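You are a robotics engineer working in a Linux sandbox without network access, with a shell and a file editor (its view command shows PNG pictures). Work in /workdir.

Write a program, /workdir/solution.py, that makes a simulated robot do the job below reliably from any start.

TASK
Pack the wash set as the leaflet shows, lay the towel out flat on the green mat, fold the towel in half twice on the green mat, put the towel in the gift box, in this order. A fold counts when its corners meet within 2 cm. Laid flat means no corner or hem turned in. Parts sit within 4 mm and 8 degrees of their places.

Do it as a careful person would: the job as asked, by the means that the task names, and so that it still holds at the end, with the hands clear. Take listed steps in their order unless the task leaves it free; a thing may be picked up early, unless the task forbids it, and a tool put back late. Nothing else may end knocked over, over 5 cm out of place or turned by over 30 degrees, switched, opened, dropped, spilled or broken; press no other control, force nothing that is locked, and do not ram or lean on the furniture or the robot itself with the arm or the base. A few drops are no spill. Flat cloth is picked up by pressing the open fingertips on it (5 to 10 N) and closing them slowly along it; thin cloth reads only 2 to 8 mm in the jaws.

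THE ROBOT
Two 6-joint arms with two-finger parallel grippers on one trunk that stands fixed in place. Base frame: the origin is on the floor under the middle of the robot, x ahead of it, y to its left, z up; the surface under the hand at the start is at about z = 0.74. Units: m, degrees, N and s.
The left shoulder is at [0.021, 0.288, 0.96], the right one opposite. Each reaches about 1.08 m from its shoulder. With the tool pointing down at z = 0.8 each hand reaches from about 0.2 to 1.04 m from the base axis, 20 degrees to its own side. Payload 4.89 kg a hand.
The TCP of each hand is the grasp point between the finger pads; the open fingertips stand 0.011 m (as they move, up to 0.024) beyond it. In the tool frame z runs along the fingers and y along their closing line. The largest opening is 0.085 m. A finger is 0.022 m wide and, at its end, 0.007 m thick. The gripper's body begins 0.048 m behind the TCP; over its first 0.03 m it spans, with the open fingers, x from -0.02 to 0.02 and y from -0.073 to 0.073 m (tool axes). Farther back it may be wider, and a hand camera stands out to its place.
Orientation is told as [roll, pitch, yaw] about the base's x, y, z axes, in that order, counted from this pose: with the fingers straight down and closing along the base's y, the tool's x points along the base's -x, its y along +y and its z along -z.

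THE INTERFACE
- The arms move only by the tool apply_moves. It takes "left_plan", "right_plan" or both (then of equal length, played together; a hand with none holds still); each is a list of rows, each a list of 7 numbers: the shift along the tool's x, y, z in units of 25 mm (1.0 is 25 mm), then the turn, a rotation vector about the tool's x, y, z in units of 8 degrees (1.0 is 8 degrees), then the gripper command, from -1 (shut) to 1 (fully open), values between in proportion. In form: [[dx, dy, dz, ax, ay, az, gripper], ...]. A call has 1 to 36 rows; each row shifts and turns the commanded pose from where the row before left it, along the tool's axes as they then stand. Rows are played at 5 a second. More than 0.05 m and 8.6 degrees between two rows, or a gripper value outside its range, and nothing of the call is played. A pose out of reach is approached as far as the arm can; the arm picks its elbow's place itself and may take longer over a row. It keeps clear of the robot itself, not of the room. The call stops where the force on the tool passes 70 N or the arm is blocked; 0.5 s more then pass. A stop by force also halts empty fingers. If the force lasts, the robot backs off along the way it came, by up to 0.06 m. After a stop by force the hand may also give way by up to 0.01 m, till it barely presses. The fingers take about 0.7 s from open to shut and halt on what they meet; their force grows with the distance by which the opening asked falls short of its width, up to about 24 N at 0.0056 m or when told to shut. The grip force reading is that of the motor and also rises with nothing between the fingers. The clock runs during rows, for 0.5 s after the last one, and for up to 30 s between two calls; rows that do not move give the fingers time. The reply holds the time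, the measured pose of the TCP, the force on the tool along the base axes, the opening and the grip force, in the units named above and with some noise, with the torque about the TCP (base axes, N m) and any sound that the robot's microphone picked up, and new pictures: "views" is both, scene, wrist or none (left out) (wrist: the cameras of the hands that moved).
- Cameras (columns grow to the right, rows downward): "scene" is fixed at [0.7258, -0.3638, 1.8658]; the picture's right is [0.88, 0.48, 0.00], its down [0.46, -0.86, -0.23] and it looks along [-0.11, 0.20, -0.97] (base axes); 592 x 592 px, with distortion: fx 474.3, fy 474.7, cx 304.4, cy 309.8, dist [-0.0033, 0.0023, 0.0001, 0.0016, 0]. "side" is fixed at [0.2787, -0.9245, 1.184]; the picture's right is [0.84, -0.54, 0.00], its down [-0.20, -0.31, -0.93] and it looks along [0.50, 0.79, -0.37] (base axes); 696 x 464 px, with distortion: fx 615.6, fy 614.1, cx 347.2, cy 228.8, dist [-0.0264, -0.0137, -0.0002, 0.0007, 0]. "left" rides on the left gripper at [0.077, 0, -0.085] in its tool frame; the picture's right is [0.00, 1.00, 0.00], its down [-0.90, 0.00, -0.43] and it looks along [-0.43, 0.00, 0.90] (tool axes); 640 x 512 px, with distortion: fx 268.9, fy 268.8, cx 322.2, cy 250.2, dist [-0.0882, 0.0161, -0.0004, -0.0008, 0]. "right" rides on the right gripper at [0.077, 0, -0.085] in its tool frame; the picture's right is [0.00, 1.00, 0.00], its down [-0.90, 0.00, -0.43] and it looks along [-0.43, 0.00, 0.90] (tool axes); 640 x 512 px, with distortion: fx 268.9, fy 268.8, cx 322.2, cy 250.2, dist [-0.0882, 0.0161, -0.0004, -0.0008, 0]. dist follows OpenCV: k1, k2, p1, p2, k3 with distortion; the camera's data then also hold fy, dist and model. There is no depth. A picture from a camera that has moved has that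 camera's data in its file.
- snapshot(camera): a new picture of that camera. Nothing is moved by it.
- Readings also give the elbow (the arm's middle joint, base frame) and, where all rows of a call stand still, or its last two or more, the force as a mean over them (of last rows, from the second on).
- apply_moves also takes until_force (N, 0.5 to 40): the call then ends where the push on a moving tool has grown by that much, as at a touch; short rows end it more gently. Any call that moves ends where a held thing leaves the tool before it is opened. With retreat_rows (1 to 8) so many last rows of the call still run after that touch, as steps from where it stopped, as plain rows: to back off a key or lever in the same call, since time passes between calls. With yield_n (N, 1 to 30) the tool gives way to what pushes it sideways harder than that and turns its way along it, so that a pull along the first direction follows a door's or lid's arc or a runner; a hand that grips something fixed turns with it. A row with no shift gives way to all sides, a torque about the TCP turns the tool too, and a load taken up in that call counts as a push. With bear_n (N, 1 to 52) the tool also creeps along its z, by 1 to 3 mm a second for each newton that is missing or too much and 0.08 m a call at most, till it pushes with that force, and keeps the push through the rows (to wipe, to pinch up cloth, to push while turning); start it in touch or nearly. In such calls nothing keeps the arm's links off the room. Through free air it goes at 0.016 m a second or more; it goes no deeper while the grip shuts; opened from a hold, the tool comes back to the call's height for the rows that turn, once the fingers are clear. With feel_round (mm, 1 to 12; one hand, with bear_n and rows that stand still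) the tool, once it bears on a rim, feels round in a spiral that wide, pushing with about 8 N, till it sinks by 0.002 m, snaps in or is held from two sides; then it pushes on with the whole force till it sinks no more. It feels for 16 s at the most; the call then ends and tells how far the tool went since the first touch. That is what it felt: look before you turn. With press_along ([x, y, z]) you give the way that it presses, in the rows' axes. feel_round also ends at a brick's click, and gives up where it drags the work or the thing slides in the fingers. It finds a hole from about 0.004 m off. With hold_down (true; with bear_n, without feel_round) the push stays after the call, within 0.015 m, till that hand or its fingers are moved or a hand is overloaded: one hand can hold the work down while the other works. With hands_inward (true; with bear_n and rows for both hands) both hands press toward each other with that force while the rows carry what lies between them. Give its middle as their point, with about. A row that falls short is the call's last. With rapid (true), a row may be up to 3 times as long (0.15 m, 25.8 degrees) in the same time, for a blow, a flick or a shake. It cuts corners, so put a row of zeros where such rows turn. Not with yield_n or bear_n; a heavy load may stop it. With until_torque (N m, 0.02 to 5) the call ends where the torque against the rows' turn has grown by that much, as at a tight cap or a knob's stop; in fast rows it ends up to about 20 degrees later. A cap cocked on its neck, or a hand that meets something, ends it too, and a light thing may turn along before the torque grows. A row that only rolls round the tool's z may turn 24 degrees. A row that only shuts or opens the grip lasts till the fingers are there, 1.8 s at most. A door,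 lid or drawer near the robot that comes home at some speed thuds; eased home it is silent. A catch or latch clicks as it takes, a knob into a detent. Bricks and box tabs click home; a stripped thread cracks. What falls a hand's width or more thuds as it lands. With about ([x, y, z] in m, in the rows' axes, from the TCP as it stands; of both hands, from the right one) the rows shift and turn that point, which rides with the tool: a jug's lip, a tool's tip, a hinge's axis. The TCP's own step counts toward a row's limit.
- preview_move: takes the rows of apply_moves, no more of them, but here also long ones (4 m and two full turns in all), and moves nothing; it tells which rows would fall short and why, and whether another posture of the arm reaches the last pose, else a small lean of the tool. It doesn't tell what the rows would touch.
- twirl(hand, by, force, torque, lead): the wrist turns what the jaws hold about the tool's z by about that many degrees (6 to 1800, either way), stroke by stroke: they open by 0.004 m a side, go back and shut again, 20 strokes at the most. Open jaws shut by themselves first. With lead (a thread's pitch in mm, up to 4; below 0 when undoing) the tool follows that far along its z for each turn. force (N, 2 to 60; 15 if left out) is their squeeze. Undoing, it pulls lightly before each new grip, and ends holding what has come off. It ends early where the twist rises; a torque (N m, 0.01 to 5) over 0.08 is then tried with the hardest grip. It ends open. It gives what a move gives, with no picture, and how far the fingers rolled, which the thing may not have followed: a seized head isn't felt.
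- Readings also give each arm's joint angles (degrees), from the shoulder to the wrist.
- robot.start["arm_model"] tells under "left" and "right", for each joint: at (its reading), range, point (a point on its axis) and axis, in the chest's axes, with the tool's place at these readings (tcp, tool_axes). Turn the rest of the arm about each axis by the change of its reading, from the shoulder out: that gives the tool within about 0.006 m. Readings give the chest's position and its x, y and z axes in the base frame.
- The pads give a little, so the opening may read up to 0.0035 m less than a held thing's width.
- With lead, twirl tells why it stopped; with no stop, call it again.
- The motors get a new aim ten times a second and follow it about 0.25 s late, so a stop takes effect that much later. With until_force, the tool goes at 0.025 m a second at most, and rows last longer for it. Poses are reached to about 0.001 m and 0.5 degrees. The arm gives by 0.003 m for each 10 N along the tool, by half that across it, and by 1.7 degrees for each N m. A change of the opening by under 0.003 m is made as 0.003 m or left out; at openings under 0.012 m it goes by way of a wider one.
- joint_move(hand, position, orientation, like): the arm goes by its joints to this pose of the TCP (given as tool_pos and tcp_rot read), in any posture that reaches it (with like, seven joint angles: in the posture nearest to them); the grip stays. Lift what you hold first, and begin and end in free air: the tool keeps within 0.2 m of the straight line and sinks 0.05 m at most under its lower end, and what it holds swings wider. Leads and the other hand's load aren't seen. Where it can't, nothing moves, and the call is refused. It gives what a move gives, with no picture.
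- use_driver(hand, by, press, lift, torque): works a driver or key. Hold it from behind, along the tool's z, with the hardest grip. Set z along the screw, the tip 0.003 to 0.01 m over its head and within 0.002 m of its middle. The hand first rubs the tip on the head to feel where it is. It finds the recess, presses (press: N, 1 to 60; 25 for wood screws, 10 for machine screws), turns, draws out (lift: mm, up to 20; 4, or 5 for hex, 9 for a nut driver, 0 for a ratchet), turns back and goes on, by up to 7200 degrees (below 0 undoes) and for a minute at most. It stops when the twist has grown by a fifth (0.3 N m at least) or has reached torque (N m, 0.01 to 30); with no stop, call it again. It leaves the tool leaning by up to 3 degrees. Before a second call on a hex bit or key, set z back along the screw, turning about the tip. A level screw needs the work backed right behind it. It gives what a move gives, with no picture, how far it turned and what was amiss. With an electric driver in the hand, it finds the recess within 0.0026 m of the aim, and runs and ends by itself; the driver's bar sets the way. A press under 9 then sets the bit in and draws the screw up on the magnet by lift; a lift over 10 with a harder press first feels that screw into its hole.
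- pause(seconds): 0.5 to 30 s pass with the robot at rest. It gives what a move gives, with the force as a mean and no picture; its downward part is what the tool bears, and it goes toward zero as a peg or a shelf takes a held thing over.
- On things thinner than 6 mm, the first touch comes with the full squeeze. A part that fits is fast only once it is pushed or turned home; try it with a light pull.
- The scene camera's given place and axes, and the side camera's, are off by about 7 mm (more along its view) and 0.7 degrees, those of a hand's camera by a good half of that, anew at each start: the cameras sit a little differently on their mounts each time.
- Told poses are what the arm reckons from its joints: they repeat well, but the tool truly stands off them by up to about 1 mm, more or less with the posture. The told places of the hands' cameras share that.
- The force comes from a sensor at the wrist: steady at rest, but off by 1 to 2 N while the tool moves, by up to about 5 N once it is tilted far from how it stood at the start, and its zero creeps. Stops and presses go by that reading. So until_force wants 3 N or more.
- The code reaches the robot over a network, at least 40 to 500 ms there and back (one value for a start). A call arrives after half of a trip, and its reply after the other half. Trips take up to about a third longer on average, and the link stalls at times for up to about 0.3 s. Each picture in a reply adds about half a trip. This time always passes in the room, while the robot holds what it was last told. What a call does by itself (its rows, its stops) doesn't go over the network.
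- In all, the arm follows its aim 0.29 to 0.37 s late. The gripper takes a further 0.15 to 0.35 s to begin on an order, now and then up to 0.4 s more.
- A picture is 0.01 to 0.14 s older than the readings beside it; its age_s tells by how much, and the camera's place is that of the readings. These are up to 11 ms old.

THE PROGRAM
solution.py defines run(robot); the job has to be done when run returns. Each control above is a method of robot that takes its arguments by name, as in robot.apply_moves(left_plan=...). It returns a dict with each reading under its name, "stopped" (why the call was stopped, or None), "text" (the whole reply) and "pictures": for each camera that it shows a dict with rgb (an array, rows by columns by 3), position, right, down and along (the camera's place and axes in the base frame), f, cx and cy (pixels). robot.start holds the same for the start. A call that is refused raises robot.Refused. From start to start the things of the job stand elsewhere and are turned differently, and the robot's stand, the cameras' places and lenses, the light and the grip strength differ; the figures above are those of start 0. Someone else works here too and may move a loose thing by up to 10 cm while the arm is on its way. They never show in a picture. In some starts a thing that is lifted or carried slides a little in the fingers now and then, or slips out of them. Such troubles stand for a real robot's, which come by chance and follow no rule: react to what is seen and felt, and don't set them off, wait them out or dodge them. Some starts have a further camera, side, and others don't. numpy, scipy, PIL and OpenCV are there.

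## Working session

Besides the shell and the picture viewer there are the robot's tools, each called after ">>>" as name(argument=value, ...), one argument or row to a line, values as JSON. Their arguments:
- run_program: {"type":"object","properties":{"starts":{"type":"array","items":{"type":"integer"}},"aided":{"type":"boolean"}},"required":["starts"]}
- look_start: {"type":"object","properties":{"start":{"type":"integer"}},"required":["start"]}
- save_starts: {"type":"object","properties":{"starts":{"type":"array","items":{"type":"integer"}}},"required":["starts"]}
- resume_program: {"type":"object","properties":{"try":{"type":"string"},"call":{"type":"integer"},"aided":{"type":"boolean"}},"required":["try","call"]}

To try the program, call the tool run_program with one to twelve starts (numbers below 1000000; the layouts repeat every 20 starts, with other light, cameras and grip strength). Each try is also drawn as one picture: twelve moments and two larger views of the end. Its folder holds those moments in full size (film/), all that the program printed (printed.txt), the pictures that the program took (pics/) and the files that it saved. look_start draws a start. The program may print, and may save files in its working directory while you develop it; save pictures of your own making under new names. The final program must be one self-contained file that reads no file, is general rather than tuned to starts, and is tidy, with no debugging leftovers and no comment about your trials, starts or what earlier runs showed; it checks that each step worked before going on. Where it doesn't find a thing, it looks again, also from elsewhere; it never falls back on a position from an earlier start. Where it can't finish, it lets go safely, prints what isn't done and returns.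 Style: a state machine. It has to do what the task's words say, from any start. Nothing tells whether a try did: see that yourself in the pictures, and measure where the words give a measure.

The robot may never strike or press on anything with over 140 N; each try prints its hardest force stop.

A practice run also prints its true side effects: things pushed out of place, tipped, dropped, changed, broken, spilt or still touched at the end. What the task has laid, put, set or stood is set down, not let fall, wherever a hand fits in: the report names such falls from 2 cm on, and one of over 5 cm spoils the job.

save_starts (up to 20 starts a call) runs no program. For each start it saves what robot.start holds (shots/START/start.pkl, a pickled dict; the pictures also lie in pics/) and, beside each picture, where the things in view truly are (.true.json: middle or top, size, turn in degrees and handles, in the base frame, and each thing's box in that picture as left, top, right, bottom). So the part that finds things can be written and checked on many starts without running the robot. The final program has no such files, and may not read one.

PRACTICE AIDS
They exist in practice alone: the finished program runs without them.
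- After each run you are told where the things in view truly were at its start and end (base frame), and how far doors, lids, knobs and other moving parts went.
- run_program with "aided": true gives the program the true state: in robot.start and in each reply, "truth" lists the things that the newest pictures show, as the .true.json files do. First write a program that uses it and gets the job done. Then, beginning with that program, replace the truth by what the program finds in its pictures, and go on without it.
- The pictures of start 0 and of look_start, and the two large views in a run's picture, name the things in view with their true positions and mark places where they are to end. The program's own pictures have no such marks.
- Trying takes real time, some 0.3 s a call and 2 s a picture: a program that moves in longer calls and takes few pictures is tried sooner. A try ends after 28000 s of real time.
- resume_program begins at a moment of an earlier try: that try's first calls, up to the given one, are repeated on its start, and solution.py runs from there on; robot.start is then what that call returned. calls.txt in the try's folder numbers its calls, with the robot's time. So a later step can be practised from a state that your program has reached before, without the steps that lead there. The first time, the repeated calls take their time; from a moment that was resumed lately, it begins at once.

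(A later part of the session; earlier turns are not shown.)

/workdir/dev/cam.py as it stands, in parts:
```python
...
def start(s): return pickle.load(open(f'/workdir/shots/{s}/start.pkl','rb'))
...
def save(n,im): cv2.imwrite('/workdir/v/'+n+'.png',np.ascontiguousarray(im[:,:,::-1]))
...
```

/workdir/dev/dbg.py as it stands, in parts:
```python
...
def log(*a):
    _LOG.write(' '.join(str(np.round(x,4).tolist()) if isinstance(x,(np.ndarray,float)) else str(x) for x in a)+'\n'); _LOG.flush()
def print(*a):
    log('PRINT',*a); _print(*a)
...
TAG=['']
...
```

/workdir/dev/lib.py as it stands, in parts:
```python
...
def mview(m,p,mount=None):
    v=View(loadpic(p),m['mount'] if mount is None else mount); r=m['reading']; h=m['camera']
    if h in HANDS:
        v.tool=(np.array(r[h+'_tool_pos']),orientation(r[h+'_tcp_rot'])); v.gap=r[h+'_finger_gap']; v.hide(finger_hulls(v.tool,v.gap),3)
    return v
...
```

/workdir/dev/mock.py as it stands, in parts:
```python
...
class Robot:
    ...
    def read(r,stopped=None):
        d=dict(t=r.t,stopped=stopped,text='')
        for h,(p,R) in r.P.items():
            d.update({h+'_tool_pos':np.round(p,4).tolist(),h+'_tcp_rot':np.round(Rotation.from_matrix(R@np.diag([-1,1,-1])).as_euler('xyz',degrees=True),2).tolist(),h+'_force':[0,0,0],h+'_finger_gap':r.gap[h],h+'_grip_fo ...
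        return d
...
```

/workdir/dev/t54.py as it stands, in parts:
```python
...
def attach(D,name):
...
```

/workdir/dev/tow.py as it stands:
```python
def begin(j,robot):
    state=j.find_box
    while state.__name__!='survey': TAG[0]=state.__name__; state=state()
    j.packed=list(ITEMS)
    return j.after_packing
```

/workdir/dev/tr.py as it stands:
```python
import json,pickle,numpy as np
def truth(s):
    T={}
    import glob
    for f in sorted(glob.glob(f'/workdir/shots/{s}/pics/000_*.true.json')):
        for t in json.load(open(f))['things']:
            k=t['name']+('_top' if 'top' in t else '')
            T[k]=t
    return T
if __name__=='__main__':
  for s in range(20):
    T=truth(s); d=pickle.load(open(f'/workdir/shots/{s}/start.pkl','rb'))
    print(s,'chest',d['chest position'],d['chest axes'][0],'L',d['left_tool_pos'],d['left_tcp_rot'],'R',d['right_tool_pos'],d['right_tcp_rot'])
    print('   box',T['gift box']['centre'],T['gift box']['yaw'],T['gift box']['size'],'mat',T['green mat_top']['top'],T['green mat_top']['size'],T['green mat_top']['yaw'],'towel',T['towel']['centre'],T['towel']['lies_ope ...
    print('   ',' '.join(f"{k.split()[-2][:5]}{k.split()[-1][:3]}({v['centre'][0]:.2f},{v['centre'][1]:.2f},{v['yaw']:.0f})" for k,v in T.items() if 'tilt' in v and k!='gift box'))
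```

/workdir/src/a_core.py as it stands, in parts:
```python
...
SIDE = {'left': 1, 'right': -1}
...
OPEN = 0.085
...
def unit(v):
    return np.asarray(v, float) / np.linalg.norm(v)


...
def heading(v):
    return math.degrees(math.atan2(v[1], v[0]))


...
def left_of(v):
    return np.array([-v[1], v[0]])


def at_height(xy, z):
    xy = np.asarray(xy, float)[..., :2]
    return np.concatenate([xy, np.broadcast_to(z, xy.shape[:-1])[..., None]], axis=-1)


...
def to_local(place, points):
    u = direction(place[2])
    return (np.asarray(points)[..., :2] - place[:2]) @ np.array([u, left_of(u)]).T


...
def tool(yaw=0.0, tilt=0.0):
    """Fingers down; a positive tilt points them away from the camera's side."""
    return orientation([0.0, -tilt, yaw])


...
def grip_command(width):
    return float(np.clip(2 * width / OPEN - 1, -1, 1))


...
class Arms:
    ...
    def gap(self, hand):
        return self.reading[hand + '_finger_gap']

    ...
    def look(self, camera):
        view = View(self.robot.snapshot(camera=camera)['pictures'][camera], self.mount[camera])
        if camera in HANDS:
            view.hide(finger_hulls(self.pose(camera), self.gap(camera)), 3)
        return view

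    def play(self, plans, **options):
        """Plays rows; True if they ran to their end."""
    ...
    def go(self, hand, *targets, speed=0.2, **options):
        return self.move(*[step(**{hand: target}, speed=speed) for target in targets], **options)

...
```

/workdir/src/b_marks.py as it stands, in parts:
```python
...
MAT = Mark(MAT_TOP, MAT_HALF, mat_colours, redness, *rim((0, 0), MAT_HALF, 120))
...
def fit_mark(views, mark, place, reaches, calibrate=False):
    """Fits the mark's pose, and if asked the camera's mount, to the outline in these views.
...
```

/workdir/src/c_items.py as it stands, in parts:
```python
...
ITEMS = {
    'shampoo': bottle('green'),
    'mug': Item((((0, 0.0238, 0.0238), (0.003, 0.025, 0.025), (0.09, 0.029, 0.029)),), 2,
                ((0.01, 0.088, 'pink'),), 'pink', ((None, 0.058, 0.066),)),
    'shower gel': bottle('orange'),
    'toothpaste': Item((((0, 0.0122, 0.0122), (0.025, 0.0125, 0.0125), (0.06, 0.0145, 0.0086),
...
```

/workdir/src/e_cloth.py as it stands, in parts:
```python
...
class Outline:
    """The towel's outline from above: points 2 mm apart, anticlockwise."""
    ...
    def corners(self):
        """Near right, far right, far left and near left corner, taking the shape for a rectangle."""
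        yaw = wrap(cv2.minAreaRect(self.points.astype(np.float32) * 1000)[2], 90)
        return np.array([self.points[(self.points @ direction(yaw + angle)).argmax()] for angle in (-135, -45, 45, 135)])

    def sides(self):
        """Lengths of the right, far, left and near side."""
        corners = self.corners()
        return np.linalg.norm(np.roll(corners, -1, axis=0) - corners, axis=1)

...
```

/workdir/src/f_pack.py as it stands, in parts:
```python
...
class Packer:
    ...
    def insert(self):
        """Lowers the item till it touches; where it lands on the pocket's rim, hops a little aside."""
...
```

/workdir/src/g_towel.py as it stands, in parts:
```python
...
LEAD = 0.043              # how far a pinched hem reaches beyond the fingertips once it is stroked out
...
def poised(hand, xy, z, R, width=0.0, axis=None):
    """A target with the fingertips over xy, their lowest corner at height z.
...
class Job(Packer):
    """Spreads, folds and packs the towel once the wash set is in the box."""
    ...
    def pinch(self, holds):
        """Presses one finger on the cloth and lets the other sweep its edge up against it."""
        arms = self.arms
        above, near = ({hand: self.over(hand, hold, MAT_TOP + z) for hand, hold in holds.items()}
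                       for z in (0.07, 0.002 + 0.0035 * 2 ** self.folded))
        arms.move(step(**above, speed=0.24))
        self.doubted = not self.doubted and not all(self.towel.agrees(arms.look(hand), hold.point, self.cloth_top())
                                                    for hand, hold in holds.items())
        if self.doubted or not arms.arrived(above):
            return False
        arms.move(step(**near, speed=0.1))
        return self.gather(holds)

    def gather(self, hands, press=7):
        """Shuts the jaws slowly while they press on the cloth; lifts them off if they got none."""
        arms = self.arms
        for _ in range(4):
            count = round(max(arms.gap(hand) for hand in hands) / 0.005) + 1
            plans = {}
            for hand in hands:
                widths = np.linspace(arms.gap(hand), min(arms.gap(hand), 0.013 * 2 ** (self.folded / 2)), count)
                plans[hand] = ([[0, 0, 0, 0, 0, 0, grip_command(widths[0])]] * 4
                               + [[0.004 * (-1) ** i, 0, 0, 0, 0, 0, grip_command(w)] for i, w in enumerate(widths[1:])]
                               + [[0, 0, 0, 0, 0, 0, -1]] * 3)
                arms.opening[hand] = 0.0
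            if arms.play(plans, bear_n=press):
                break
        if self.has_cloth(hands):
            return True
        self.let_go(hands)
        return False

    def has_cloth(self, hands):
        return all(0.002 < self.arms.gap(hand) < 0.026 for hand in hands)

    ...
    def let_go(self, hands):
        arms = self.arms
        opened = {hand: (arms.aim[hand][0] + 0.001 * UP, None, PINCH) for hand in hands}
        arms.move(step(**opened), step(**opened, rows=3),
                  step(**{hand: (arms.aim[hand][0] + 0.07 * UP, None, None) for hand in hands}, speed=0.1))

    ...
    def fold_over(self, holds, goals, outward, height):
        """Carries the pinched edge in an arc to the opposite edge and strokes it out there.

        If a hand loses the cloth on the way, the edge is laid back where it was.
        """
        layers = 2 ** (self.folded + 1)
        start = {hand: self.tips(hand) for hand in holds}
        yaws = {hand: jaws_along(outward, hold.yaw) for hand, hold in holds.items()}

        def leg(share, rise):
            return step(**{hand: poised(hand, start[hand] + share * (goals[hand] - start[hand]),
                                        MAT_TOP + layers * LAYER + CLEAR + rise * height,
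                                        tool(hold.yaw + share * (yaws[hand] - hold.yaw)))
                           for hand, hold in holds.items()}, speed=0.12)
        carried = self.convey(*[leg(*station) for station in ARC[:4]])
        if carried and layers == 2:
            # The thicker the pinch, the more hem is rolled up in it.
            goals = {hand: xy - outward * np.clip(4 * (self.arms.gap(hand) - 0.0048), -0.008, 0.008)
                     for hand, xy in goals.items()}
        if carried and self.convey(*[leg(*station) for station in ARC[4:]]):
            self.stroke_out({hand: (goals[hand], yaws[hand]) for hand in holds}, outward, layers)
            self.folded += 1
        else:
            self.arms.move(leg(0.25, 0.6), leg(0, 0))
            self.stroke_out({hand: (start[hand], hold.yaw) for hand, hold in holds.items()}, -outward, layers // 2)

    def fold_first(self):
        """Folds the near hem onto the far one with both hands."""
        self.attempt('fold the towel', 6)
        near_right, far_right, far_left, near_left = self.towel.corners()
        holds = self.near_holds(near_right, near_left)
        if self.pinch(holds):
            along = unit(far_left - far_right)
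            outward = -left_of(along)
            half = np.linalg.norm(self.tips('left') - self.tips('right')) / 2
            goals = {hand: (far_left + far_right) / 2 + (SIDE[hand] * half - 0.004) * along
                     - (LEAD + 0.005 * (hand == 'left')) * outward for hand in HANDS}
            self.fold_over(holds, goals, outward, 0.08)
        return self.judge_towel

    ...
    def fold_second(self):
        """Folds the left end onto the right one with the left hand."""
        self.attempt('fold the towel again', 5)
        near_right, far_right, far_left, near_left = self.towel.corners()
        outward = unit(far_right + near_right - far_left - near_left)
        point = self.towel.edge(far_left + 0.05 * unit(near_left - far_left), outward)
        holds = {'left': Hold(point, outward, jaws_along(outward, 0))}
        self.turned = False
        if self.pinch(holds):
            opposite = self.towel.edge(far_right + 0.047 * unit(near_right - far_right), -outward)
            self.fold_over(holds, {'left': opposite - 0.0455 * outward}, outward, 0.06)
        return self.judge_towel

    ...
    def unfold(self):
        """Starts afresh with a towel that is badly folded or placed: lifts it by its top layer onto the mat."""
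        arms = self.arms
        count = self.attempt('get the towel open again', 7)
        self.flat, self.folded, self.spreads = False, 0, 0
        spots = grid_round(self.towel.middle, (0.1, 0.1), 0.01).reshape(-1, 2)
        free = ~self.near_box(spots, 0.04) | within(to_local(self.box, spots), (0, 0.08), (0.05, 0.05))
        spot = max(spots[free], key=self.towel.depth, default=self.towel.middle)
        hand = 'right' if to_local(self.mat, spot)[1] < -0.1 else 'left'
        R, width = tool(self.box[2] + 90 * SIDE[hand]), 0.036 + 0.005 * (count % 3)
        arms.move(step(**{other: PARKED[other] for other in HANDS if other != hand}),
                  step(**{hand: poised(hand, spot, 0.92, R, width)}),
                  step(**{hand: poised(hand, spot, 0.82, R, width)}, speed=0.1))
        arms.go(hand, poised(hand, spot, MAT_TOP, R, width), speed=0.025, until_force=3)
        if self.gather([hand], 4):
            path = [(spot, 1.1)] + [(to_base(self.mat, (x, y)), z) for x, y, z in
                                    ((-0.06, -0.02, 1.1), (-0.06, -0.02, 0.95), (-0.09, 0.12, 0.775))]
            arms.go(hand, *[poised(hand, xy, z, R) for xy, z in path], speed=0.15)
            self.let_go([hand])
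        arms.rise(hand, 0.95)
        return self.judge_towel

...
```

```bash
cd /workdir/dev; cat > t55.py <<'EOF'
from t54 import *
X=[]
for c in D:
    if c['O']['flat'] is None or int(c['run'][:3])<17: continue
    a=Outline(c['O']['flat']).corners(); F=c['C']['flat']; C=c['C']['fold_first']
    e=(a[[1,0,3,2]]-F[:,:2])*1000
    m,p=c['L']['flat']; v=mview(m,p)
    mat,_,sh=fit_mark([v],MAT,c['mat'],(0.008,0.005,0.003))
    X.append([c['s'],*((mat-c['mat'])[:2]*1000),*e[:,0],*(F[:,2]*1000-742),(C[1]-C[0])[0]*1000,(C[2]-C[3])[0]*1000])
X=np.array(X); print('s matx maty ex(FR NR NL FL) z(FR NR NL FL) dR dL'); print(np.round(X[np.argsort(X[:,1])],1)); print(X.mean(0).round(1),X.std(0).round(1)); print(np.corrcoef(X.T)[-2:].round(2))
EOF
python3 t55.py; cat ../src/b_marks.py
```

```text
s matx maty ex(FR NR NL FL) z(FR NR NL FL) dR dL
[[62.  -2.6  1.1  1.2 -2.3 -2.1 -0.4 12.   6.   4.   7.   2.  -7. ]
 [ 6.  -2.1 -0.1 -0.5 -2.1 -0.3  1.   9.  10.   3.  10.  -4.  -4. ]
 [68.  -2.1 -0.6 -0.5 -2.2 -0.8  0.9  7.   9.   3.  11.  -6.  -4. ]
 [ 6.  -1.8  0.1 -1.2 -0.6 -0.1  1.7  3.   3.   3.  11.   5.   7. ]
 [ 2.  -1.3  1.   1.7  0.1 -0.7  1.5 11.   7.  11.   9.   8.   1. ]
 [ 7.  -1.2 -0.1 -0.8  0.  -0.3 -3.4  5.   3.   3.   3.  -6.  -8. ]
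 [ 7.  -1.1 -0.2  0.1  0.9  1.3  1.5 10.   8.   3.  12.  -4.  -6. ]
 [67.  -1.1 -0.2  2.6 -0.5 -0.3  1.3 10.   9.   3.   9.  -4.  -2. ]
 [ 2.  -0.9  1.1  0.4  1.3  0.6  1.7  9.   7.   3.  13.   5.   8. ]
 [ 3.  -0.8  1.5 -6.2 -1.4  1.1  2.2 10.   8.   3.  10.  -5.   6. ]
 [61.  -0.3 -1.3  0.7 -0.6  0.7  2.7  5.  10.   3.  12.  -6.   0. ]
 [ 1.  -0.   1.5 -1.4  0.4  2.8  3.3  7.  10.   3.  14.   0.   4. ]
 [ 1.  -0.   1.3  1.7  2.9  2.4 -2.7  9.   5.   8.   3.  -1.  -1. ]
 [60.   0.2  1.8  3.4  2.1  1.9  3.4 10.   8.   3.  12.  -8.   1. ]
 [66.   0.2  0.3  2.4  0.4  1.6  4.4  9.  10.   3.  14.  -2.   3. ]
 [ 8.   0.2  1.1  0.   1.3  1.9  4.3  6.  10.   3.  12.  -1.  -2. ]
 [10.   0.4 -0.4  2.   3.3  1.7 -0.7  8.   3.   3.   3.  -9.  -9. ]
 [10.   0.5 -0.5  1.1 -0.4  2.5  2.9  3.  10.   3.  15.  -7.  -4. ]
 [ 8.   0.5  1.   2.5  2.1  1.5  3.8  7.   3.  11.   9.   7.   1. ]
 [64.   0.5 -0.5 -1.3  1.8  1.4  3.2  3.   8.   3.  13.  -3.   0. ]
 [14.   0.5 -1.6  0.4  1.1  2.3  2.   6.   8.   3.  10.   7.  -1. ]
 [14.   0.6 -1.3  2.7  1.7  2.4  1.8 13.   9.   3.  11.  -5.   9. ]
 [ 5.   0.8  1.   3.3 -2.2  1.8  2.4  8.  16.   3.   9.   1.   5. ]
 [12.   0.8 -1.9 -0.1  1.1  0.8  7.6  3.   3.   3.  14.   9.   0. ]
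 [16.   1.   0.5  2.5  2.1  3.2  1.4  7.   4.   3.   7.   5.  -1. ]
 [ 5.   1.1  1.4  2.6  2.3  3.3  3.3  8.  10.   3.  12.  -3.   7. ]
 [ 9.   1.1 -0.2  3.5  1.2  2.3  6.5  8.   9.   3.  15.  -2.   4. ]
 [71.   1.2 -0.   1.4  1.9  3.7  2.7  4.   9.   3.   9.   1.   9. ]
 [70.   1.2  0.2  3.9  1.8  2.4  5.2  7.   9.   3.  16.  -4.  17. ]
 [ 9.   1.2 -0.1  3.   2.4  0.9  2.5  7.   3.   8.   9.   0.   7. ]
 [16.   1.3  0.3  1.8  1.8  3.   4.6  6.  10.   3.  12.   1.   7. ]
 [69.   1.7  0.2  3.   2.4  3.1  3.8  8.   9.   3.  12.  -2.   6. ]
 [17.   1.7 -0.7  2.5  2.9  2.5  5.5  7.   3.   3.  11.   2.  -2. ]
 [65.   1.9 -0.5  3.9  1.1  2.9  5.2  9.   9.   3.  11.   4.   3. ]
 [17.   1.9 -0.5  4.7  2.2  3.2  6.1  9.   8.   3.  13.   0.  13. ]
 [63.   1.9  0.1 -8.7  3.7  3.6  5.2  3.   3.   3.  12.  -1.   9. ]
 [ 0.   1.9 -0.9  2.6  1.2  2.3  7.3  6.  10.   3.  15.   0.   4. ]]
[26.8  0.2  0.1  1.1  1.   1.6  2.9  7.4  7.5  3.7 10.8 -0.7  2.2] [27.2  1.2  0.9  2.6  1.6  1.4  2.4  2.5  3.   2.1  3.2  4.6  5.8]
[[-0.24  0.12 -0.02  0.07  0.08 -0.01  0.26 -0.12 -0.27  0.39  0.03  1.    0.18]
 [ 0.11  0.51  0.11  0.09  0.3   0.5   0.51 -0.03  0.21 -0.04  0.49  0.18  1.  ]]
# ---------------------------------------------------------------- box, mat and camera mounts

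BOX_HALF = np.array([0.11, 0.17])
BOX_FLOOR = TABLE + 0.004
BOX_RIM = TABLE + 0.04
INSERT_TOP = TABLE + 0.026
MAT_HALF = np.array([0.185, 0.19])
MAT_TOP = TABLE + 0.002

# The leaflet's plan from above: each pocket's middle in the box, and its radius or half sides.
POCKETS = {
    'mug': ((0.068, -0.078), (0.0262,)),
    'shampoo': ((0.068, -0.142), (0.01655,)),
    'toothpaste': ((-0.008, -0.061), (0.01305,)),
    'toothbrush': ((-0.008, -0.102), (0.0086, 0.0106)),
    'shower gel': ((-0.008, -0.144), (0.01655,)),
    'soap': ((-0.074, -0.076), (0.0123, 0.0263)),
    'floss': ((-0.074, -0.139), (0.0093, 0.0193)),
}


def rim(centre, half, count):
    """Points on a circle or a rectangle, with their outward normals."""
    if len(half) == 1:
        normals = np.array([direction(360 * i / count) for i in range(count)])
        return centre + normals * half[0], normals
    normals = np.repeat([[1.0, 0.0], [0.0, 1.0], [-1.0, 0.0], [0.0, -1.0]], count // 4, axis=0)
    along = np.tile(np.linspace(-0.75, 0.75, count // 4), 4)[:, None]
    return centre + (normals + along * normals[:, ::-1]) * half, normals


def within(points, centre, half):
    if len(half) == 1:
        return np.linalg.norm(points - centre, axis=-1) < half[0]
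    return (abs(points - centre) < half).all(axis=-1)


def redness(rgb):
    rgb = rgb.astype(np.float32)
    return rgb[..., 0] - rgb[..., 1]


def lightness(rgb):
    return rgb.astype(np.float32).mean(axis=-1)


def box_colours(points):
    picture = np.empty(points.shape[:-1] + (3,), np.float32)
    picture[:] = (140, 105, 65)
    picture[within(points, (0, 0), BOX_HALF)] = (25, 75, 80)
    picture[within(points, (0, -0.1045), (0.106, 0.0615))] = (170, 160, 140)
    for pocket in POCKETS.values():
        picture[within(points, *pocket)] = (40, 60, 60)
    return picture


def mat_colours(points):
    return np.where(within(points, (0, 0), MAT_HALF)[..., None], (45, 100, 70), (140, 105, 65)).astype(np.float32)


@dataclass
class Mark:
    """A flat thing of known outline; `contrast` rises along the outline's normals."""
    height: float
    half: np.ndarray
    colours: callable
    contrast: callable
    points: np.ndarray
    normals: np.ndarray


def insert_mark(names):
    points, normals = zip(*[rim(*POCKETS[name], 28) for name in names])
    return Mark(INSERT_TOP, BOX_HALF, box_colours, lightness, np.vstack(points), np.vstack(normals))


MAT = Mark(MAT_TOP, MAT_HALF, mat_colours, redness, *rim((0, 0), MAT_HALF, 120))
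BOX = Mark(BOX_RIM, BOX_HALF, box_colours, redness, *rim((0, 0), BOX_HALF, 120))


def search_mark(view, mark, centre=(0.8, -0.05), half=(0.45, 0.8), cell=0.003):
    """The rough pose of a mark in one picture, and how well it matches there (up to 1)."""
    grid = grid_round(centre, half, cell)
    above = view.plan(view.rgb, grid, mark.height).astype(np.float32)
    patch = grid_round((0, 0), mark.half + 0.015, cell)
    best = (None, -1.0)
    for yaw in range(-24, 25, 2):
        match = cv2.matchTemplate(above, mark.colours(to_local(np.array([0, 0, yaw]), patch)), cv2.TM_CCOEFF_NORMED)
        _, score, _, (col, row) = cv2.minMaxLoc(match)
        if score > best[1]:
            best = (np.array([*(grid[row, col] - patch[0, 0]), yaw]), score)
    return best


def find_edges(view, mark, place, reach):
    """Pixels at which the mark's outline is seen, and which of its points they belong to."""
    offsets = np.linspace(-reach, reach, 41)
    lines = to_base(place, mark.points[:, None] + mark.normals[:, None] * offsets[:, None])
    pixels = view.project(at_height(lines, mark.height))
    profile = map_coordinates(mark.contrast(view.rgb), [pixels[..., 1], pixels[..., 0]], order=3)
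    slope = gaussian_filter1d(profile, 0.0006 / (offsets[1] - offsets[0]), axis=1, order=1, mode='nearest')
    peak = slope.argmax(axis=1)
    good = view.shows(pixels).all(axis=1) & (peak > 1) & (peak < 39) & (profile[:, -1] > profile[:, 0] + 12)
    return pixels[good, peak[good]], good


def fit_mark(views, mark, place, reaches, calibrate=False):
    """Fits the mark's pose, and if asked the camera's mount, to the outline in these views.

    Returns pose, mount and the share of the outline in sight that agrees with them.
    """
    def seen(x):
        return [view.remounted(x[3:] / 1000) for view in views] if calibrate else views

    def pose(x):
        return place + x[:3] * (0.001, 0.001, 0.3)

    def misfit(x):
        gaps = [((to_local(pose(x), view.on_plane(pixels, mark.height)) - mark.points[good])
                 * mark.normals[good]).sum(axis=1) for view, (pixels, good) in zip(seen(x), edges)]
        return np.concatenate([1000 * np.concatenate(gaps), (0.02, 0.02, 0.02 if calibrate else 0.2) * x[:3], 0.1 * x[3:]])

    x = np.zeros(9 if calibrate else 3)
    for reach in reaches:
        edges = [find_edges(view, mark, pose(x), reach) for view in seen(x)]
        x = least_squares(misfit, x, loss='cauchy', f_scale=150 * reach).x
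    agreeing = (abs(misfit(x)[:-len(x)]) < 300 * reaches[-1]).sum()
    outline = at_height(to_base(pose(x), mark.points), mark.height)
    in_sight = sum(view.shows(view.project(outline)[None]).sum() for view in seen(x))
    return pose(x), x[3:] / 1000, agreeing / max(in_sight, 8)
```

```bash
cd /workdir/dev; cat > t56.py <<'EOF'
from t54 import *
X=[]
for c in D:
    if c['O']['fold_first'] is None or int(c['run'][:3])<15: continue
    P=c['O']['fold_first']; C=c['C']['fold_first']; F=c['C']['flat']
    out=-left_of(unit((F[3]-F[0])[:2]))
    v=mview(*c['L']['fold_first']); mat,_,sh=fit_mark([v],MAT,c['mat'],(0.008,0.005,0.003)); P=P-(mat-c['mat'])[:2]
    for h,top,bot in(('right',1,0),('left',2,3)):
        pl=np.array([*(C[top]+C[bot])[:2]/2,heading(out)]); Q=to_local(pl,P)*[1,-SIDE[h]]
        r=[]
        for lo,hi in((.005,.015),(.015,.03),(.03,.06)):
            k=(Q[:,1]>lo)&(Q[:,1]<hi); r.append(-2000*np.median(Q[k&(Q[:,0]<-.1),0]) if (k&(Q[:,0]<-.1)).any() else np.nan)
        X.append([h=='left',(C[top]-C[bot])[:2]@out*1000,*r,(C[top,2]+C[bot,2])*500-742])
X=np.array(X)
for h in(0,1): Y=X[X[:,0]==h]; print(np.nanmean(Y,0).round(1),np.nanstd(Y,0).round(1)); print(np.corrcoef(Y[~np.isnan(Y).any(1)][:,1:].T).round(2))
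EOF
python3 t56.py
```

```text
[  0.   -1.4 293.1 293.7 294.6   7.2] [0.  4.3 9.2 4.3 4.6 2. ]
[[ 1.   -0.11 -0.21 -0.08  0.05]
 [-0.11  1.    0.63  0.56 -0.06]
 [-0.21  0.63  1.    0.92 -0.26]
 [-0.08  0.56  0.92  1.   -0.24]
 [ 0.05 -0.06 -0.26 -0.24  1.  ]]
[  1.    2.4 288.2 288.6 289.2  13.3] [0.  5.3 6.5 6.1 7.2 2. ]
[[ 1.   -0.6  -0.58 -0.38  0.2 ]
 [-0.6   1.    0.92  0.78 -0.17]
 [-0.58  0.92  1.    0.92 -0.21]
 [-0.38  0.78  0.92  1.   -0.22]
 [ 0.2  -0.17 -0.21 -0.22  1.  ]]
```

```bash
cd /workdir/dev; cat > t57.py <<'EOF'
from t54 import *
attach(D,'fold_second'); X=[]
for c in D:
    s=c.get('seg_fold_second')
    if not s or c['O']['half'] is None: continue
    ks=[k for k,_ in s]; i=max(j for j,k in enumerate(ks) if k.startswith('stroke') or k=='_so2'); gi=[j for j,k in enumerate(ks) if k in('gather','pinch')]
    H=c['C']['half']; C=c['C']['fold_second']; O=Outline(c['O']['half']); nr,fr,fl,nl=O.corners()
    out=unit((H[0]+H[1]-H[2]-H[3])[:2]); fw=left_of(out); co=lambda p:np.stack([np.asarray(p)[...,:2]@fw,-np.asarray(p)[...,:2]@out],-1)*1000
    g=s[gi[-1]][1]['left']; e=s[i-1][1]['left']; h,k=co(H),co(C); gt,et=co(g['tip']),co(e['tip'])
    dl=h[2]-h[3]; sh=(k[2]-k[3])-dl*[1,-1]
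    hl=(h[2]+h[3])/2; kl=(k[2]+k[3])/2; kr=(k[0]+k[1])/2; hr=(h[0]+h[1])/2
    sd=O.sides()*1000
    X.append([int(c['run'][:3]),c['s'],*dl,g['gap']*1e3,e['gap']*1e3,*sh,*(hl-gt),*(kl-et),*(kr-hr),*(kl-kr),sd[0],sd[2],*(co(fl)-hl),*(co(fr)-hr),C[3,2]*1e3-742])
X=np.array(X); np.save('/tmp/X2.npy',X)
print('run s dLx dLy gap gap_end shx shy | ins x,y | lead x,y | mv x,y | off x,y | sideR sideL | errL | errR | z3')
for x in X[np.argsort(X[:,7])]: print(' '.join('%5.1f'%v if j in(4,5) else '%4.0f'%v for j,v in enumerate(x)))
print(X.mean(0).round(1)); print(X.std(0).round(1))
EOF
python3 t57.py
```

```text
run s dLx dLy gap gap_end shx shy | ins x,y | lead x,y | mv x,y | off x,y | sideR sideL | errL | errR | z3
  15   12   -0  -10   8.0   7.7   -6  -31   63   23   67  -45    2    9    2    5  138  143    0    1   -2   -5   22
  24   63    8   -8   9.7   8.2   -5  -25   44   20   39  -45    6    6  -12   -8  143  146    5   -2    1   -2   26
  18    2    2   -7   9.7   7.9   -5  -25   43   19   40  -41    4    4   -2    4  143  140   -2    1    2    2   28
  15    9   -0   -9   8.9   7.0    2  -24   64   22   63  -45    3   14   -2    3  140  145    0    2   -1   -2   22
  18    9    8  -10   7.8   7.0    2  -23   61   21   58  -49    3   14   -6  -15  145  145    2   -4    2   -1   20
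  15   15    7   -7   8.4   8.0   -3  -22   58   23   57  -51    1   12   -6    0  144  149    6   -1   -1    0   22
  18   12    1   -4   9.1   8.0   -5  -22   60   23   60  -43    3    1    1    3  148  145    2   -2    6   -1   24
  18    8    1   -2  10.0   8.4   -4  -22   63   21   60  -45    4   10   -2   -7  149  147    1   -2    5    1   25
  18   17   -1   -6  10.8   9.2   -5  -22   62   21   59  -44    3    9   -3   -7  147  143    1    1    3   -3   22
  18    1   -1   -7   8.5   7.2   -5  -21   46   19   44  -41    2    4    0    4  143  141   -2    1   -1    1   27
  24   62   -8   -4   9.2   7.5   -5  -21   49   20   47  -43    2    3   -2   -1  142  143   -1    2    0    2   27
  18    2    9   -8   7.9   7.2   -1  -20   40   18   40  -40    4    6   -4   -0  147  145    5   -2   -0   -2   21
  18    7   -9   -5   6.8   6.5   -1  -20   43   23   42  -52    4   -2   -6   -6  139  143   -0   -1   -1   -2   24
  18   17   12  -13   7.5   6.8    2  -20   32   15   33  -43    5    5  -11   -6  144  148   11   -4    1   -6   22
  18    5    5  -10   7.9   7.3    1  -19   39   17   41  -41    6    6   -4   -0  142  143    4   -1    1   -2   22
  18   16    7   -8   8.5   7.3   -4  -19   38   18   39  -42    4    5   -6   -4  142  148    5   -2   -1   -2   23
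  24   69    8   -9   7.5   6.8   -4  -19   44   18   46  -40    7    8   -7   -4  143  146    5   -5   -1   -0   22
  18    8   -1   -5   8.0   6.8   -4  -19   43   17   44  -41    1    5    0    1  143  145    1    3   -2    1   21
  24   68   -4   -5   7.9   6.8   -3  -19   49   18   49  -42    3    1   -4   -3  144  144   -1    1   -2    0   20
  17    6    7   -3   8.5   8.1   -3  -19   62   19   60  -41    5   14   -5  -16  147  145    1    1    2    0   23
  17    3    5   -8   7.3   6.5    1  -18   60   19   62  -39    3    6   -6   -2  140  148    5   -1   -4    1   22
  24   66    4   -9   8.3   7.1   -1  -18   46   18   48  -37    5    6   -5   -1  143  147    3   -1   -3    0   20
  18   16   -0   -6   9.2   7.5   -0  -18   41   22   43  -40    2    3    2    3  145  146    3   -1    1   -1   23
  15   58   -3   -8   8.7   7.1   -0  -18   64   19   65  -39    1    9    3    3  141  145   -2    2   -0    0   19
  15    8    5   -9   8.0   8.0   -1  -18   59   23   63  -53    2    6    2    4  143  146    5   -2    1    0   20
  18    5    8  -11   7.6   6.9    2  -18   57   17   59  -41    2    7   -4   -1  142  145    7   -2   -0   -2   22
  16    6    4   -7   7.2   6.8    1  -17   63   18   65  -37    3   11   -2    1  142  145    1   -3   -3   -1   21
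  16   16   11  -12   7.5   6.7   -1  -17   57   17   57  -43    3    6  -10   -2  138  148    8   -5   -4   -4   23
  15   17   10  -11   8.1   7.5   -3  -17   55   23   59  -56    3    6   -4   -6  141  150   10   -5    1   -5   21
  16    3    9   -7   8.1   6.8   -1  -17   59   18   61  -40    4    9   -7   -0  142  146    4   -2   -3    1   20
  15    1   -2   -7   9.2   8.8   -2  -17   65   22   67  -57    4   11   -1   -1  138  143   -1    2   -4   -1   20
  16   13    1   -7   9.1   7.6   -3  -17   64   20   64  -37    1    3    3    6  142  145    1   -0   -0   -3   20
  16    4   -1   -5   8.8   7.2   -2  -17   64   16   67  -36    2    9    2    4  144  143   -1    4   -2    1   19
  15    3   -7   -6   7.3   7.3   -2  -17   62   23   63  -59    5    6   -8   -2  135  143    1    3   -4   -3   20
  18   14    9  -11   9.2   7.9   -2  -16   59   22   62  -35    2    6   -6    5  136  147    5   -6   -5   -4   23
  16    0    7   -8   7.9   6.8    0  -16   58   15   59  -38    4    9   -5   -2  144  146    6   -4   -1   -4   20
  16   11    4   -8  10.9   9.9    2  -16   60   22   64  -36    3    5   -2    5  141  144    3   -4   -2   -4   21
  18   14   -1   -2  10.3   8.8   -2  -16   64   23   67  -38   -0   14    8   -3  143  143    0   -2    1    1   18
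  15    6    1   -8   7.5   7.2    1  -16   67   24   71  -43    1   16    8    3  141  145   -3    1   -1    5   21
  24   64   -0   -3   8.4   7.2   -1  -16   49   20   51  -39    3    8    1   -6  143  145    1   -1   -1   -2   22
  18    7   -5   -8   8.1   7.1    0  -16   67   20   69  -32    1    2    4   12  140  143   -2    1   -3    0   17
  18    1    4   -5   8.1   7.2   -4  -16   66   19   68  -35    1    6    4    7  139  143   -1    1   -3    1   20
  16    5    9  -13   7.9   7.3    1  -16   57   15   61  -36    2   10   -2    1  138  144    7   -5   -1   -4   23
  24   71    8   -7  10.4   8.8   -1  -16   42   21   43  -40    3    2   -5    0  141  148    8   -3   -1   -2   23
  18    0    6   -6  11.5  10.1   -0  -15   38   19   39  -38    5    5   -4    1  145  146    6   -2    1   -3   22
  18   10   -3   -7   8.3   6.7   -3  -15   43   18   43  -43    3    0   -0   -2  140  145    1    2   -0    1   18
  18   10   -9   -4  12.0   9.1    2  -15   61   21   63  -35    3    7   -6    5  141  142    3   -1    1    3   31
  24   60    0  -10   8.2   6.8    0  -15   49   16   53  -33    4   10    4    0  141  144   -0    5    1    4   19
  24   61   -1   -9   8.4   7.2    0  -15   50   19   50  -42    2   -1   -2   -3  142  145   -1    2   -3   -2   21
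  24   67   -2   -7   7.6   6.8   -0  -15   50   17   53  -40    3    1    2   -1  144  145   -1    2   -1    0   20
  16    7   -3   -6   7.7   6.8   -1  -15   66   19   69  -33    1   -1    2   12  139  143   -2    2   -3   -3   18
  24   70   17  -11   7.6   6.8    2  -15   37   14   38  -36    5   11  -13   -6  142  150   12   -3   -1   -4   23
  18    9    3   -8   9.6   8.9   -1  -14   60   20   62  -45    2    8   -1   -7  142  146    3    0   -1   -2   20
  24   65    3   -6  10.9   8.4   -0  -14   44   21   46  -38    3    2   -0    3  145  145    4   -1    3   -1   22
  16   18    0  -11  10.9  10.0   -1  -14   67   19   69  -30    2    6    5    9  140  143   -5    3    1    2   20
  16   10   -0   -6  12.5  12.0   -2  -14   64   17   64  -32    0    7    3    9  142  144   -0    2   -0   -0   20
  15   22    3   -7   7.0   6.4    3  -14   60   15   64  -33    2   14    1    8  141  145    4   -1   -2   -2   20
  17    6   -4   -8  10.8  10.0    2  -14   65   18   68  -37    2    7   -0    3  144  146   -2    1   -3    0   22
  15   14    3   -7  11.7   7.9   -2  -13   61   21   64  -35    2    4    1   14  140  144    2   -3   -0   -2   20
  16   19   -3   -4  10.4   8.4   -1  -12   63   20   65  -37    1    3    2    5  144  143    0   -1   -1   -0   18
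[ 18.2  21.1   2.3  -7.4   8.8   7.7  -1.3 -17.8  54.8  19.4  55.9 -40.8   2.8   6.7  -1.9   0.3 142.1 145.    2.3  -0.6  -0.6  -1.   21.6]
[ 3.1 23.6  5.4  2.6  1.4  1.1  2.3  3.4  9.7  2.4 10.3  6.   1.5  4.1  4.4  5.8  2.7  2.   3.6  2.5  2.2  2.2  2.5]
```

```bash
cd /workdir/dev; cat > t58.py <<'EOF'
from t54 import *
X=[]
for c in D:
    if c['O']['flat'] is None or int(c['run'][:3])<17: continue
    L=[l for l in open(f"/workdir/runs/{c['run']}/log.txt") if 'fit_mark' in l and not l.startswith('STATE')]
    txt=open(f"/workdir/runs/{c['run']}/log.txt").read(); seg=txt[txt.index('STATE find_mat'):]; l=[l for l in seg.split('\n') if 'fit_mark' in l][0]
    cal=np.array(eval(l.split('fit_mark')[1])[0])
    e=[]
    for k in('flat','half','fold_second'):
        if k not in c['L']: e+=[np.nan]*2; continue
        mat,_,sh=fit_mark([mview(*c['L'][k])],MAT,c['mat'],(0.008,0.005,0.003)); e+=list((mat-c['mat'])[:2]*1000)
    X.append([c['s'],*(cal-c['mat'])[:2]*1000,*e])
X=np.array(X); print(np.round(X[::2],1)); print(np.nanmean(X,0).round(1),np.nanstd(X,0).round(1))
EOF
python3 t58.py; python3 -c "
import sys; sys.path.insert(0,'.')
from tr import truth
print(truth(3)['green mat_top'])"
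```

```text
[[ 3.  -1.   1.2 -0.8  1.5 -0.8  1.1 -1.   1.3]
 [ 6.  -2.   0.2 -1.8  0.1 -2.1 -0.1 -1.7  0. ]
 [ 1.   0.   1.4 -0.   1.5 -0.1  1.2 -0.   1.3]
 [10.   0.5 -0.5  0.5 -0.5  0.5 -0.4  0.5 -0. ]
 [12.   0.9 -1.9  0.8 -1.9  0.7 -1.9  0.7 -1.7]
 [14.   0.6 -1.4  0.5 -1.6  0.6 -1.2 -0.1 -1.5]
 [16.   1.4  0.4  1.   0.5  1.7  0.3  1.7  0.4]
 [17.   1.9 -0.4  1.7 -0.7  1.9 -0.5  2.2 -0.5]
 [ 2.  -1.   1.  -1.3  1.  -1.1  1.  -0.7  1.1]
 [ 5.   1.4  1.2  0.8  1.   1.3  1.1  1.   1.8]
 [ 7.  -0.9 -0.1 -1.2 -0.1 -1.1 -0.1 -1.   0. ]
 [ 8.   0.9  0.8  0.5  1.   0.6  0.9  0.7  1.3]
 [ 9.   1.3 -0.2  1.2 -0.1  1.5 -0.1  1.1 -0.1]
 [61.   0.1 -1.3 -0.3 -1.3 -0.1 -1.2 -0.2 -0.7]
 [63.   2.3  0.3  1.9  0.1  1.9  0.6  1.9  0.9]
 [65.   2.1 -0.4  1.9 -0.5  1.9 -0.2  2.1 -0.4]
 [67.  -0.6  0.  -1.1 -0.2 -0.5  0.1 -0.8  0.2]
 [69.   1.5  0.4  1.7  0.2  1.5  0.4  1.6  0.2]
 [71.   1.6 -0.2  1.2 -0.   1.7 -0.1  1.5  0. ]]
[26.8  0.4  0.1  0.2  0.1  0.3  0.1  0.4  0.2] [27.2  1.3  0.9  1.2  0.9  1.3  0.9  1.2  0.9]
{'name': 'green mat', 'top': [0.67, 0.205, 0.742], 'size': [0.38, 0.37], 'yaw': -90.0}
```

```bash
cd /workdir; cp src/g_towel.py dev/g_towel_024.py; python3 - <<'EOF'
p='src/g_towel.py'; s=open(p).read()
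s=s.replace("""        return self.gather(holds)

    def gather(self, hands, press=7):
        \"\"\"Shuts the jaws slowly while they press on the cloth; lifts them off if they got none.\"\"\"
""","""        return self.gather({hand: hold.inward * P['still'] for hand, hold in holds.items()})

    def gather(self, ways, press=7):
        \"\"\"Shuts the jaws slowly while they press on the cloth; lifts them off if they got none.

        Each hand moves along its way so that the finger on that side stays where it is.
        \"\"\"
""")
old=s[s.index("        for _ in range(4):\n            count = round(max(arms.gap"):s.index("    def has_cloth")]
new='''        for _ in range(4):
            count = round(max(arms.gap(hand) for hand in ways) / 0.005) + 1
            plans = {}
            for hand, way in ways.items():
                widths = np.linspace(arms.gap(hand), min(arms.gap(hand), 0.013 * 2 ** (self.folded / 2)), count)
                x, y, z = at_height(way, 0.0) @ arms.aim[hand][1] * (widths[0] - widths[-1]) / max(count - 1, 1) / 0.05
                plans[hand] = ([[0, 0, 0, 0, 0, 0, grip_command(widths[0])]] * 4
                               + [[x + 0.004 * (-1) ** i, y, z, 0, 0, 0, grip_command(w)] for i, w in enumerate(widths[1:])]
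                               + [[x, y, z, 0, 0, 0, -1]] + [[0, 0, 0, 0, 0, 0, -1]] * 2)
                arms.opening[hand] = 0.0
            if arms.play(plans, bear_n=press):
                break
        if self.has_cloth(ways):
            return True
        self.let_go(ways)
        return False

'''
s=s.replace(old,new)
s=s.replace("self.gather([hand], 4)","self.gather({hand: np.zeros(2)}, 4)")
s=s.replace("if carried and layers == 2:","if carried and layers == 2 and not P['still']:")
s=s.replace("(SIDE[hand] * half - 0.004) * along\n                     - (LEAD + 0.005 * (hand == 'left')) * outward","(SIDE[hand] * half - P['side']) * along\n                     - (LEAD + (0.002 if P['still'] else 0.007 * (hand == 'left'))) * outward")
s=s.replace("opposite - 0.0455 * outward","opposite - (0.0455 - .002 * P['still']) * outward")
open(p,'w').write(s)
EOF
cat > dev/v7.py <<'EOF'
P={}
_rng=np.random.default_rng(int(_time.time()*1e6)%2**31)
c=lambda *a:a[_rng.integers(len(a))]
CYCLES=3
def variant(): return dict(still=c(1,1,.6),side=.006)
def _peek(s,hands,tag):
    t=TAG[0]; TAG[0]=t+':'+tag
    for h in hands: s.arms.look(h)
    TAG[0]=t
_so=Job.stroke_out
def _so2(s,ends,outward,layers):
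    if layers>1: _peek(s,ends,'pre')
    _so(s,ends,outward,layers)
Job.stroke_out=_so2
_CY=[0]
_sl=Job.slide_out
def slide_out(s):
    if s.turned: return _sl(s)
    for x,y,z,yaw in ((0,0,.86,0),):
        s.arms.go('left',poised('left',s.towel.corners()[1]+(.077-.02,0.02),z,tool(yaw),OPEN)); _peek(s,['left'],'corner')
    if _CY[0]<CYCLES-1:
        _CY[0]+=1; s.tries={}; P.update(variant()); log('PARAM',P); return s.unfold
    return _sl(s)
Job.slide_out=slide_out
EOF
cat dev/mk.py dev/mock.py | head -60; python3 dev/mk.py a-g dbg.py full.py tow.py v7.py; cd dev; timeout 300 python3 mock.py 3 | tail -5
```

```text
import sys,glob
fs=sorted(glob.glob('/workdir/src/[%s]_*.py'%sys.argv[1]))+['/workdir/dev/'+f for f in sys.argv[2:]]
open('/workdir/solution.py','w').write(''.join(open(f).read() for f in fs))
"""kinematic stand-in for smoke tests of the towel states"""
import sys,os,runpy,numpy as np,cv2,pickle,random
sys.path.insert(0,'/workdir/dev')
os.makedirs('/tmp/mock',exist_ok=True); os.chdir('/tmp/mock')
S=runpy.run_path('/workdir/solution.py'); G=S['run'].__globals__
from scipy.spatial.transform import Rotation
from tr import truth
s=int(sys.argv[1]); FAIL=float(sys.argv[2]) if len(sys.argv)>2 else 0; random.seed(int(sys.argv[3]) if len(sys.argv)>3 else 0)
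m=np.array(truth(s)['green mat_top']['top'][:2])
SH=dict(heap=[(-.05,.16),(0.0,.22),(.07,.24),(.08,.33),(-.04,.39),(-.08,.38)],kite=[(-.04,-.16),(.04,-.05),(.07,.2),(.04,.25),(-.17,.1)],
 flat=[(-.16,-.15),(.14,-.15),(.14,.15),(-.16,.15)],half=[(-.015,-.15),(.14,-.15),(.14,.15),(-.015,.15)],quarter=[(-.015,-.15),(.14,-.15),(.14,.01),(-.015,.01)],box=[(-.02,-.39),(.135,-.39),(.135,-.235),(-.02,-.235)])
class Robot:
    Refused=Exception
    def __init__(r):
        r.start=pickle.load(open(f'/workdir/shots/{s}/start.pkl','rb')); r.start['truth']=[dict(name='green mat',top=[*m,.742])]
        r.P={h:(np.array(r.start[h+'_tool_pos']),G['orientation'](r.start[h+'_tcp_rot'])) for h in G['HANDS']}; r.gap=dict(left=.085,right=.085); r.k=0; r.t=0
    def read(r,stopped=None):
        d=dict(t=r.t,stopped=stopped,text='')
        for h,(p,R) in r.P.items():
            d.update({h+'_tool_pos':np.round(p,4).tolist(),h+'_tcp_rot':np.round(Rotation.from_matrix(R@np.diag([-1,1,-1])).as_euler('xyz',degrees=True),2).tolist(),h+'_force':[0,0,0],h+'_finger_gap':r.gap[h],h+'_grip_force':0})
        return d
    def apply_moves(r,**k):
        stop=None
        for h in r.P:
            plan=k.get(h+'_plan')
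            if plan is None: continue
            assert 1<=len(plan)<=36
            p,R=r.P[h]
            for row in np.array(plan):
                assert np.linalg.norm(row[:3])<=2 and np.linalg.norm(row[3:6])*8<=8.6 and abs(row[6])<=1,row
                p=p+R@row[:3]*.025; R=R@Rotation.from_rotvec(row[3:6]*8,degrees=True).as_matrix(); r.gap[h]=max((row[6]+1)*.0425,.005)
                if not G['within_reach'](h,p,R,.81): print('REACH',h,np.round(p,3))
            r.P[h]=(p,R)
            if random.random()<FAIL and r.gap[h]<.006: r.gap[h]=0.0; stop=None if 'bear_n' in k else 'the held thing left the tool'
        if 'bear_n' in k and r.gap[h]>0: r.k=min(r.k+(k['bear_n']>6),5)
        if k.get('bear_n')==3.5:
            for n in('half','quarter'): SH[n]=[(x-.135,y) for x,y in SH[n]]
        r.t+=len(plan if plan else k['left_plan'])/5+.5
        return r.read(stop)
    def pause(r,seconds): return r.read()
    def snapshot(r,camera):
        c=dict(r.start['pictures'][camera])
        if camera in r.P:
            p,R=r.P[camera]; c.update(position=p+R@[.077,0,-.085],right=R@[0,1,0],down=R@[-.9028,0,-.43],along=R@[-.43,0,.9028])
            v=G['View'](c); px=np.stack(np.meshgrid(np.arange(640),np.arange(512)),-1); xy=v.on_plane(px,.743)-m
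            im=G['mat_colours'](xy).astype(np.uint8); poly=np.array(list(SH.values())[r.k]); poly=np.vstack([np.linspace(a,b,20) for a,b in zip(poly,np.roll(poly,-1,0))])
            cv2.fillPoly(im,[np.round(v.project(G['at_height'](poly+m,.745))).astype(np.int32)],(190,150,50)); c['rgb']=im
        q=np.array(list(SH.values())[r.k])[[0,1,2,3]]+m
        return dict(r.read(),pictures={camera:c},truth=[dict(name='towel',centre=[*q.mean(0),.75],own_corners=G['at_height'](q,.745).tolist(),lies_open=1)])
r=Robot(); S['run'](r); print('t',r.t)
Stopped: could not find the gift box. Not done: pack the shampoo, pack the mug, pack the shower gel, pack the toothpaste, pack the toothbrush, pack the floss, pack the soap, lay the towel flat, fold the towel twice, put the towel in the gift box.

t 17.200000000000003
```

```bash
cd /workdir; cat > dev/mb.py <<'EOF'
def begin(j,robot):
    m=robot.start['truth'][0]['top']; j.box=np.array([m[0]+.055,m[1]-.385,0]); j.packed=list(ITEMS)
    return j.after_packing
EOF
python3 dev/mk.py a-g dbg.py full.py mb.py v7.py; cd dev; timeout 300 python3 mock.py 3 | tail -5; grep -c . /tmp/mock/log.txt; grep STATE /tmp/mock/log.txt | awk '{print $2}' | tr '\n' ' '; cd ..; python3 dev/mk.py a-g dbg.py full.py tow.py v7.py
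```

```text
REACH right [0.58  0.324 0.923]
REACH right [0.58  0.324 0.95 ]
Stopped: could not get the towel open again. Not done: lay the towel flat, fold the towel twice, put the towel in the gift box.
drag*2 unfold*8
t 320.69999999999976
227
after_packing find_mat judge_towel drag judge_towel spread judge_towel fold_first judge_towel draw_near judge_towel fold_second judge_towel slide_out unfold judge_towel drag judge_towel unfold judge_towel unfold judge_towel unfold judge_towel unfold judge_towel unfold judge_towel unfold judge_towel unfold 
```

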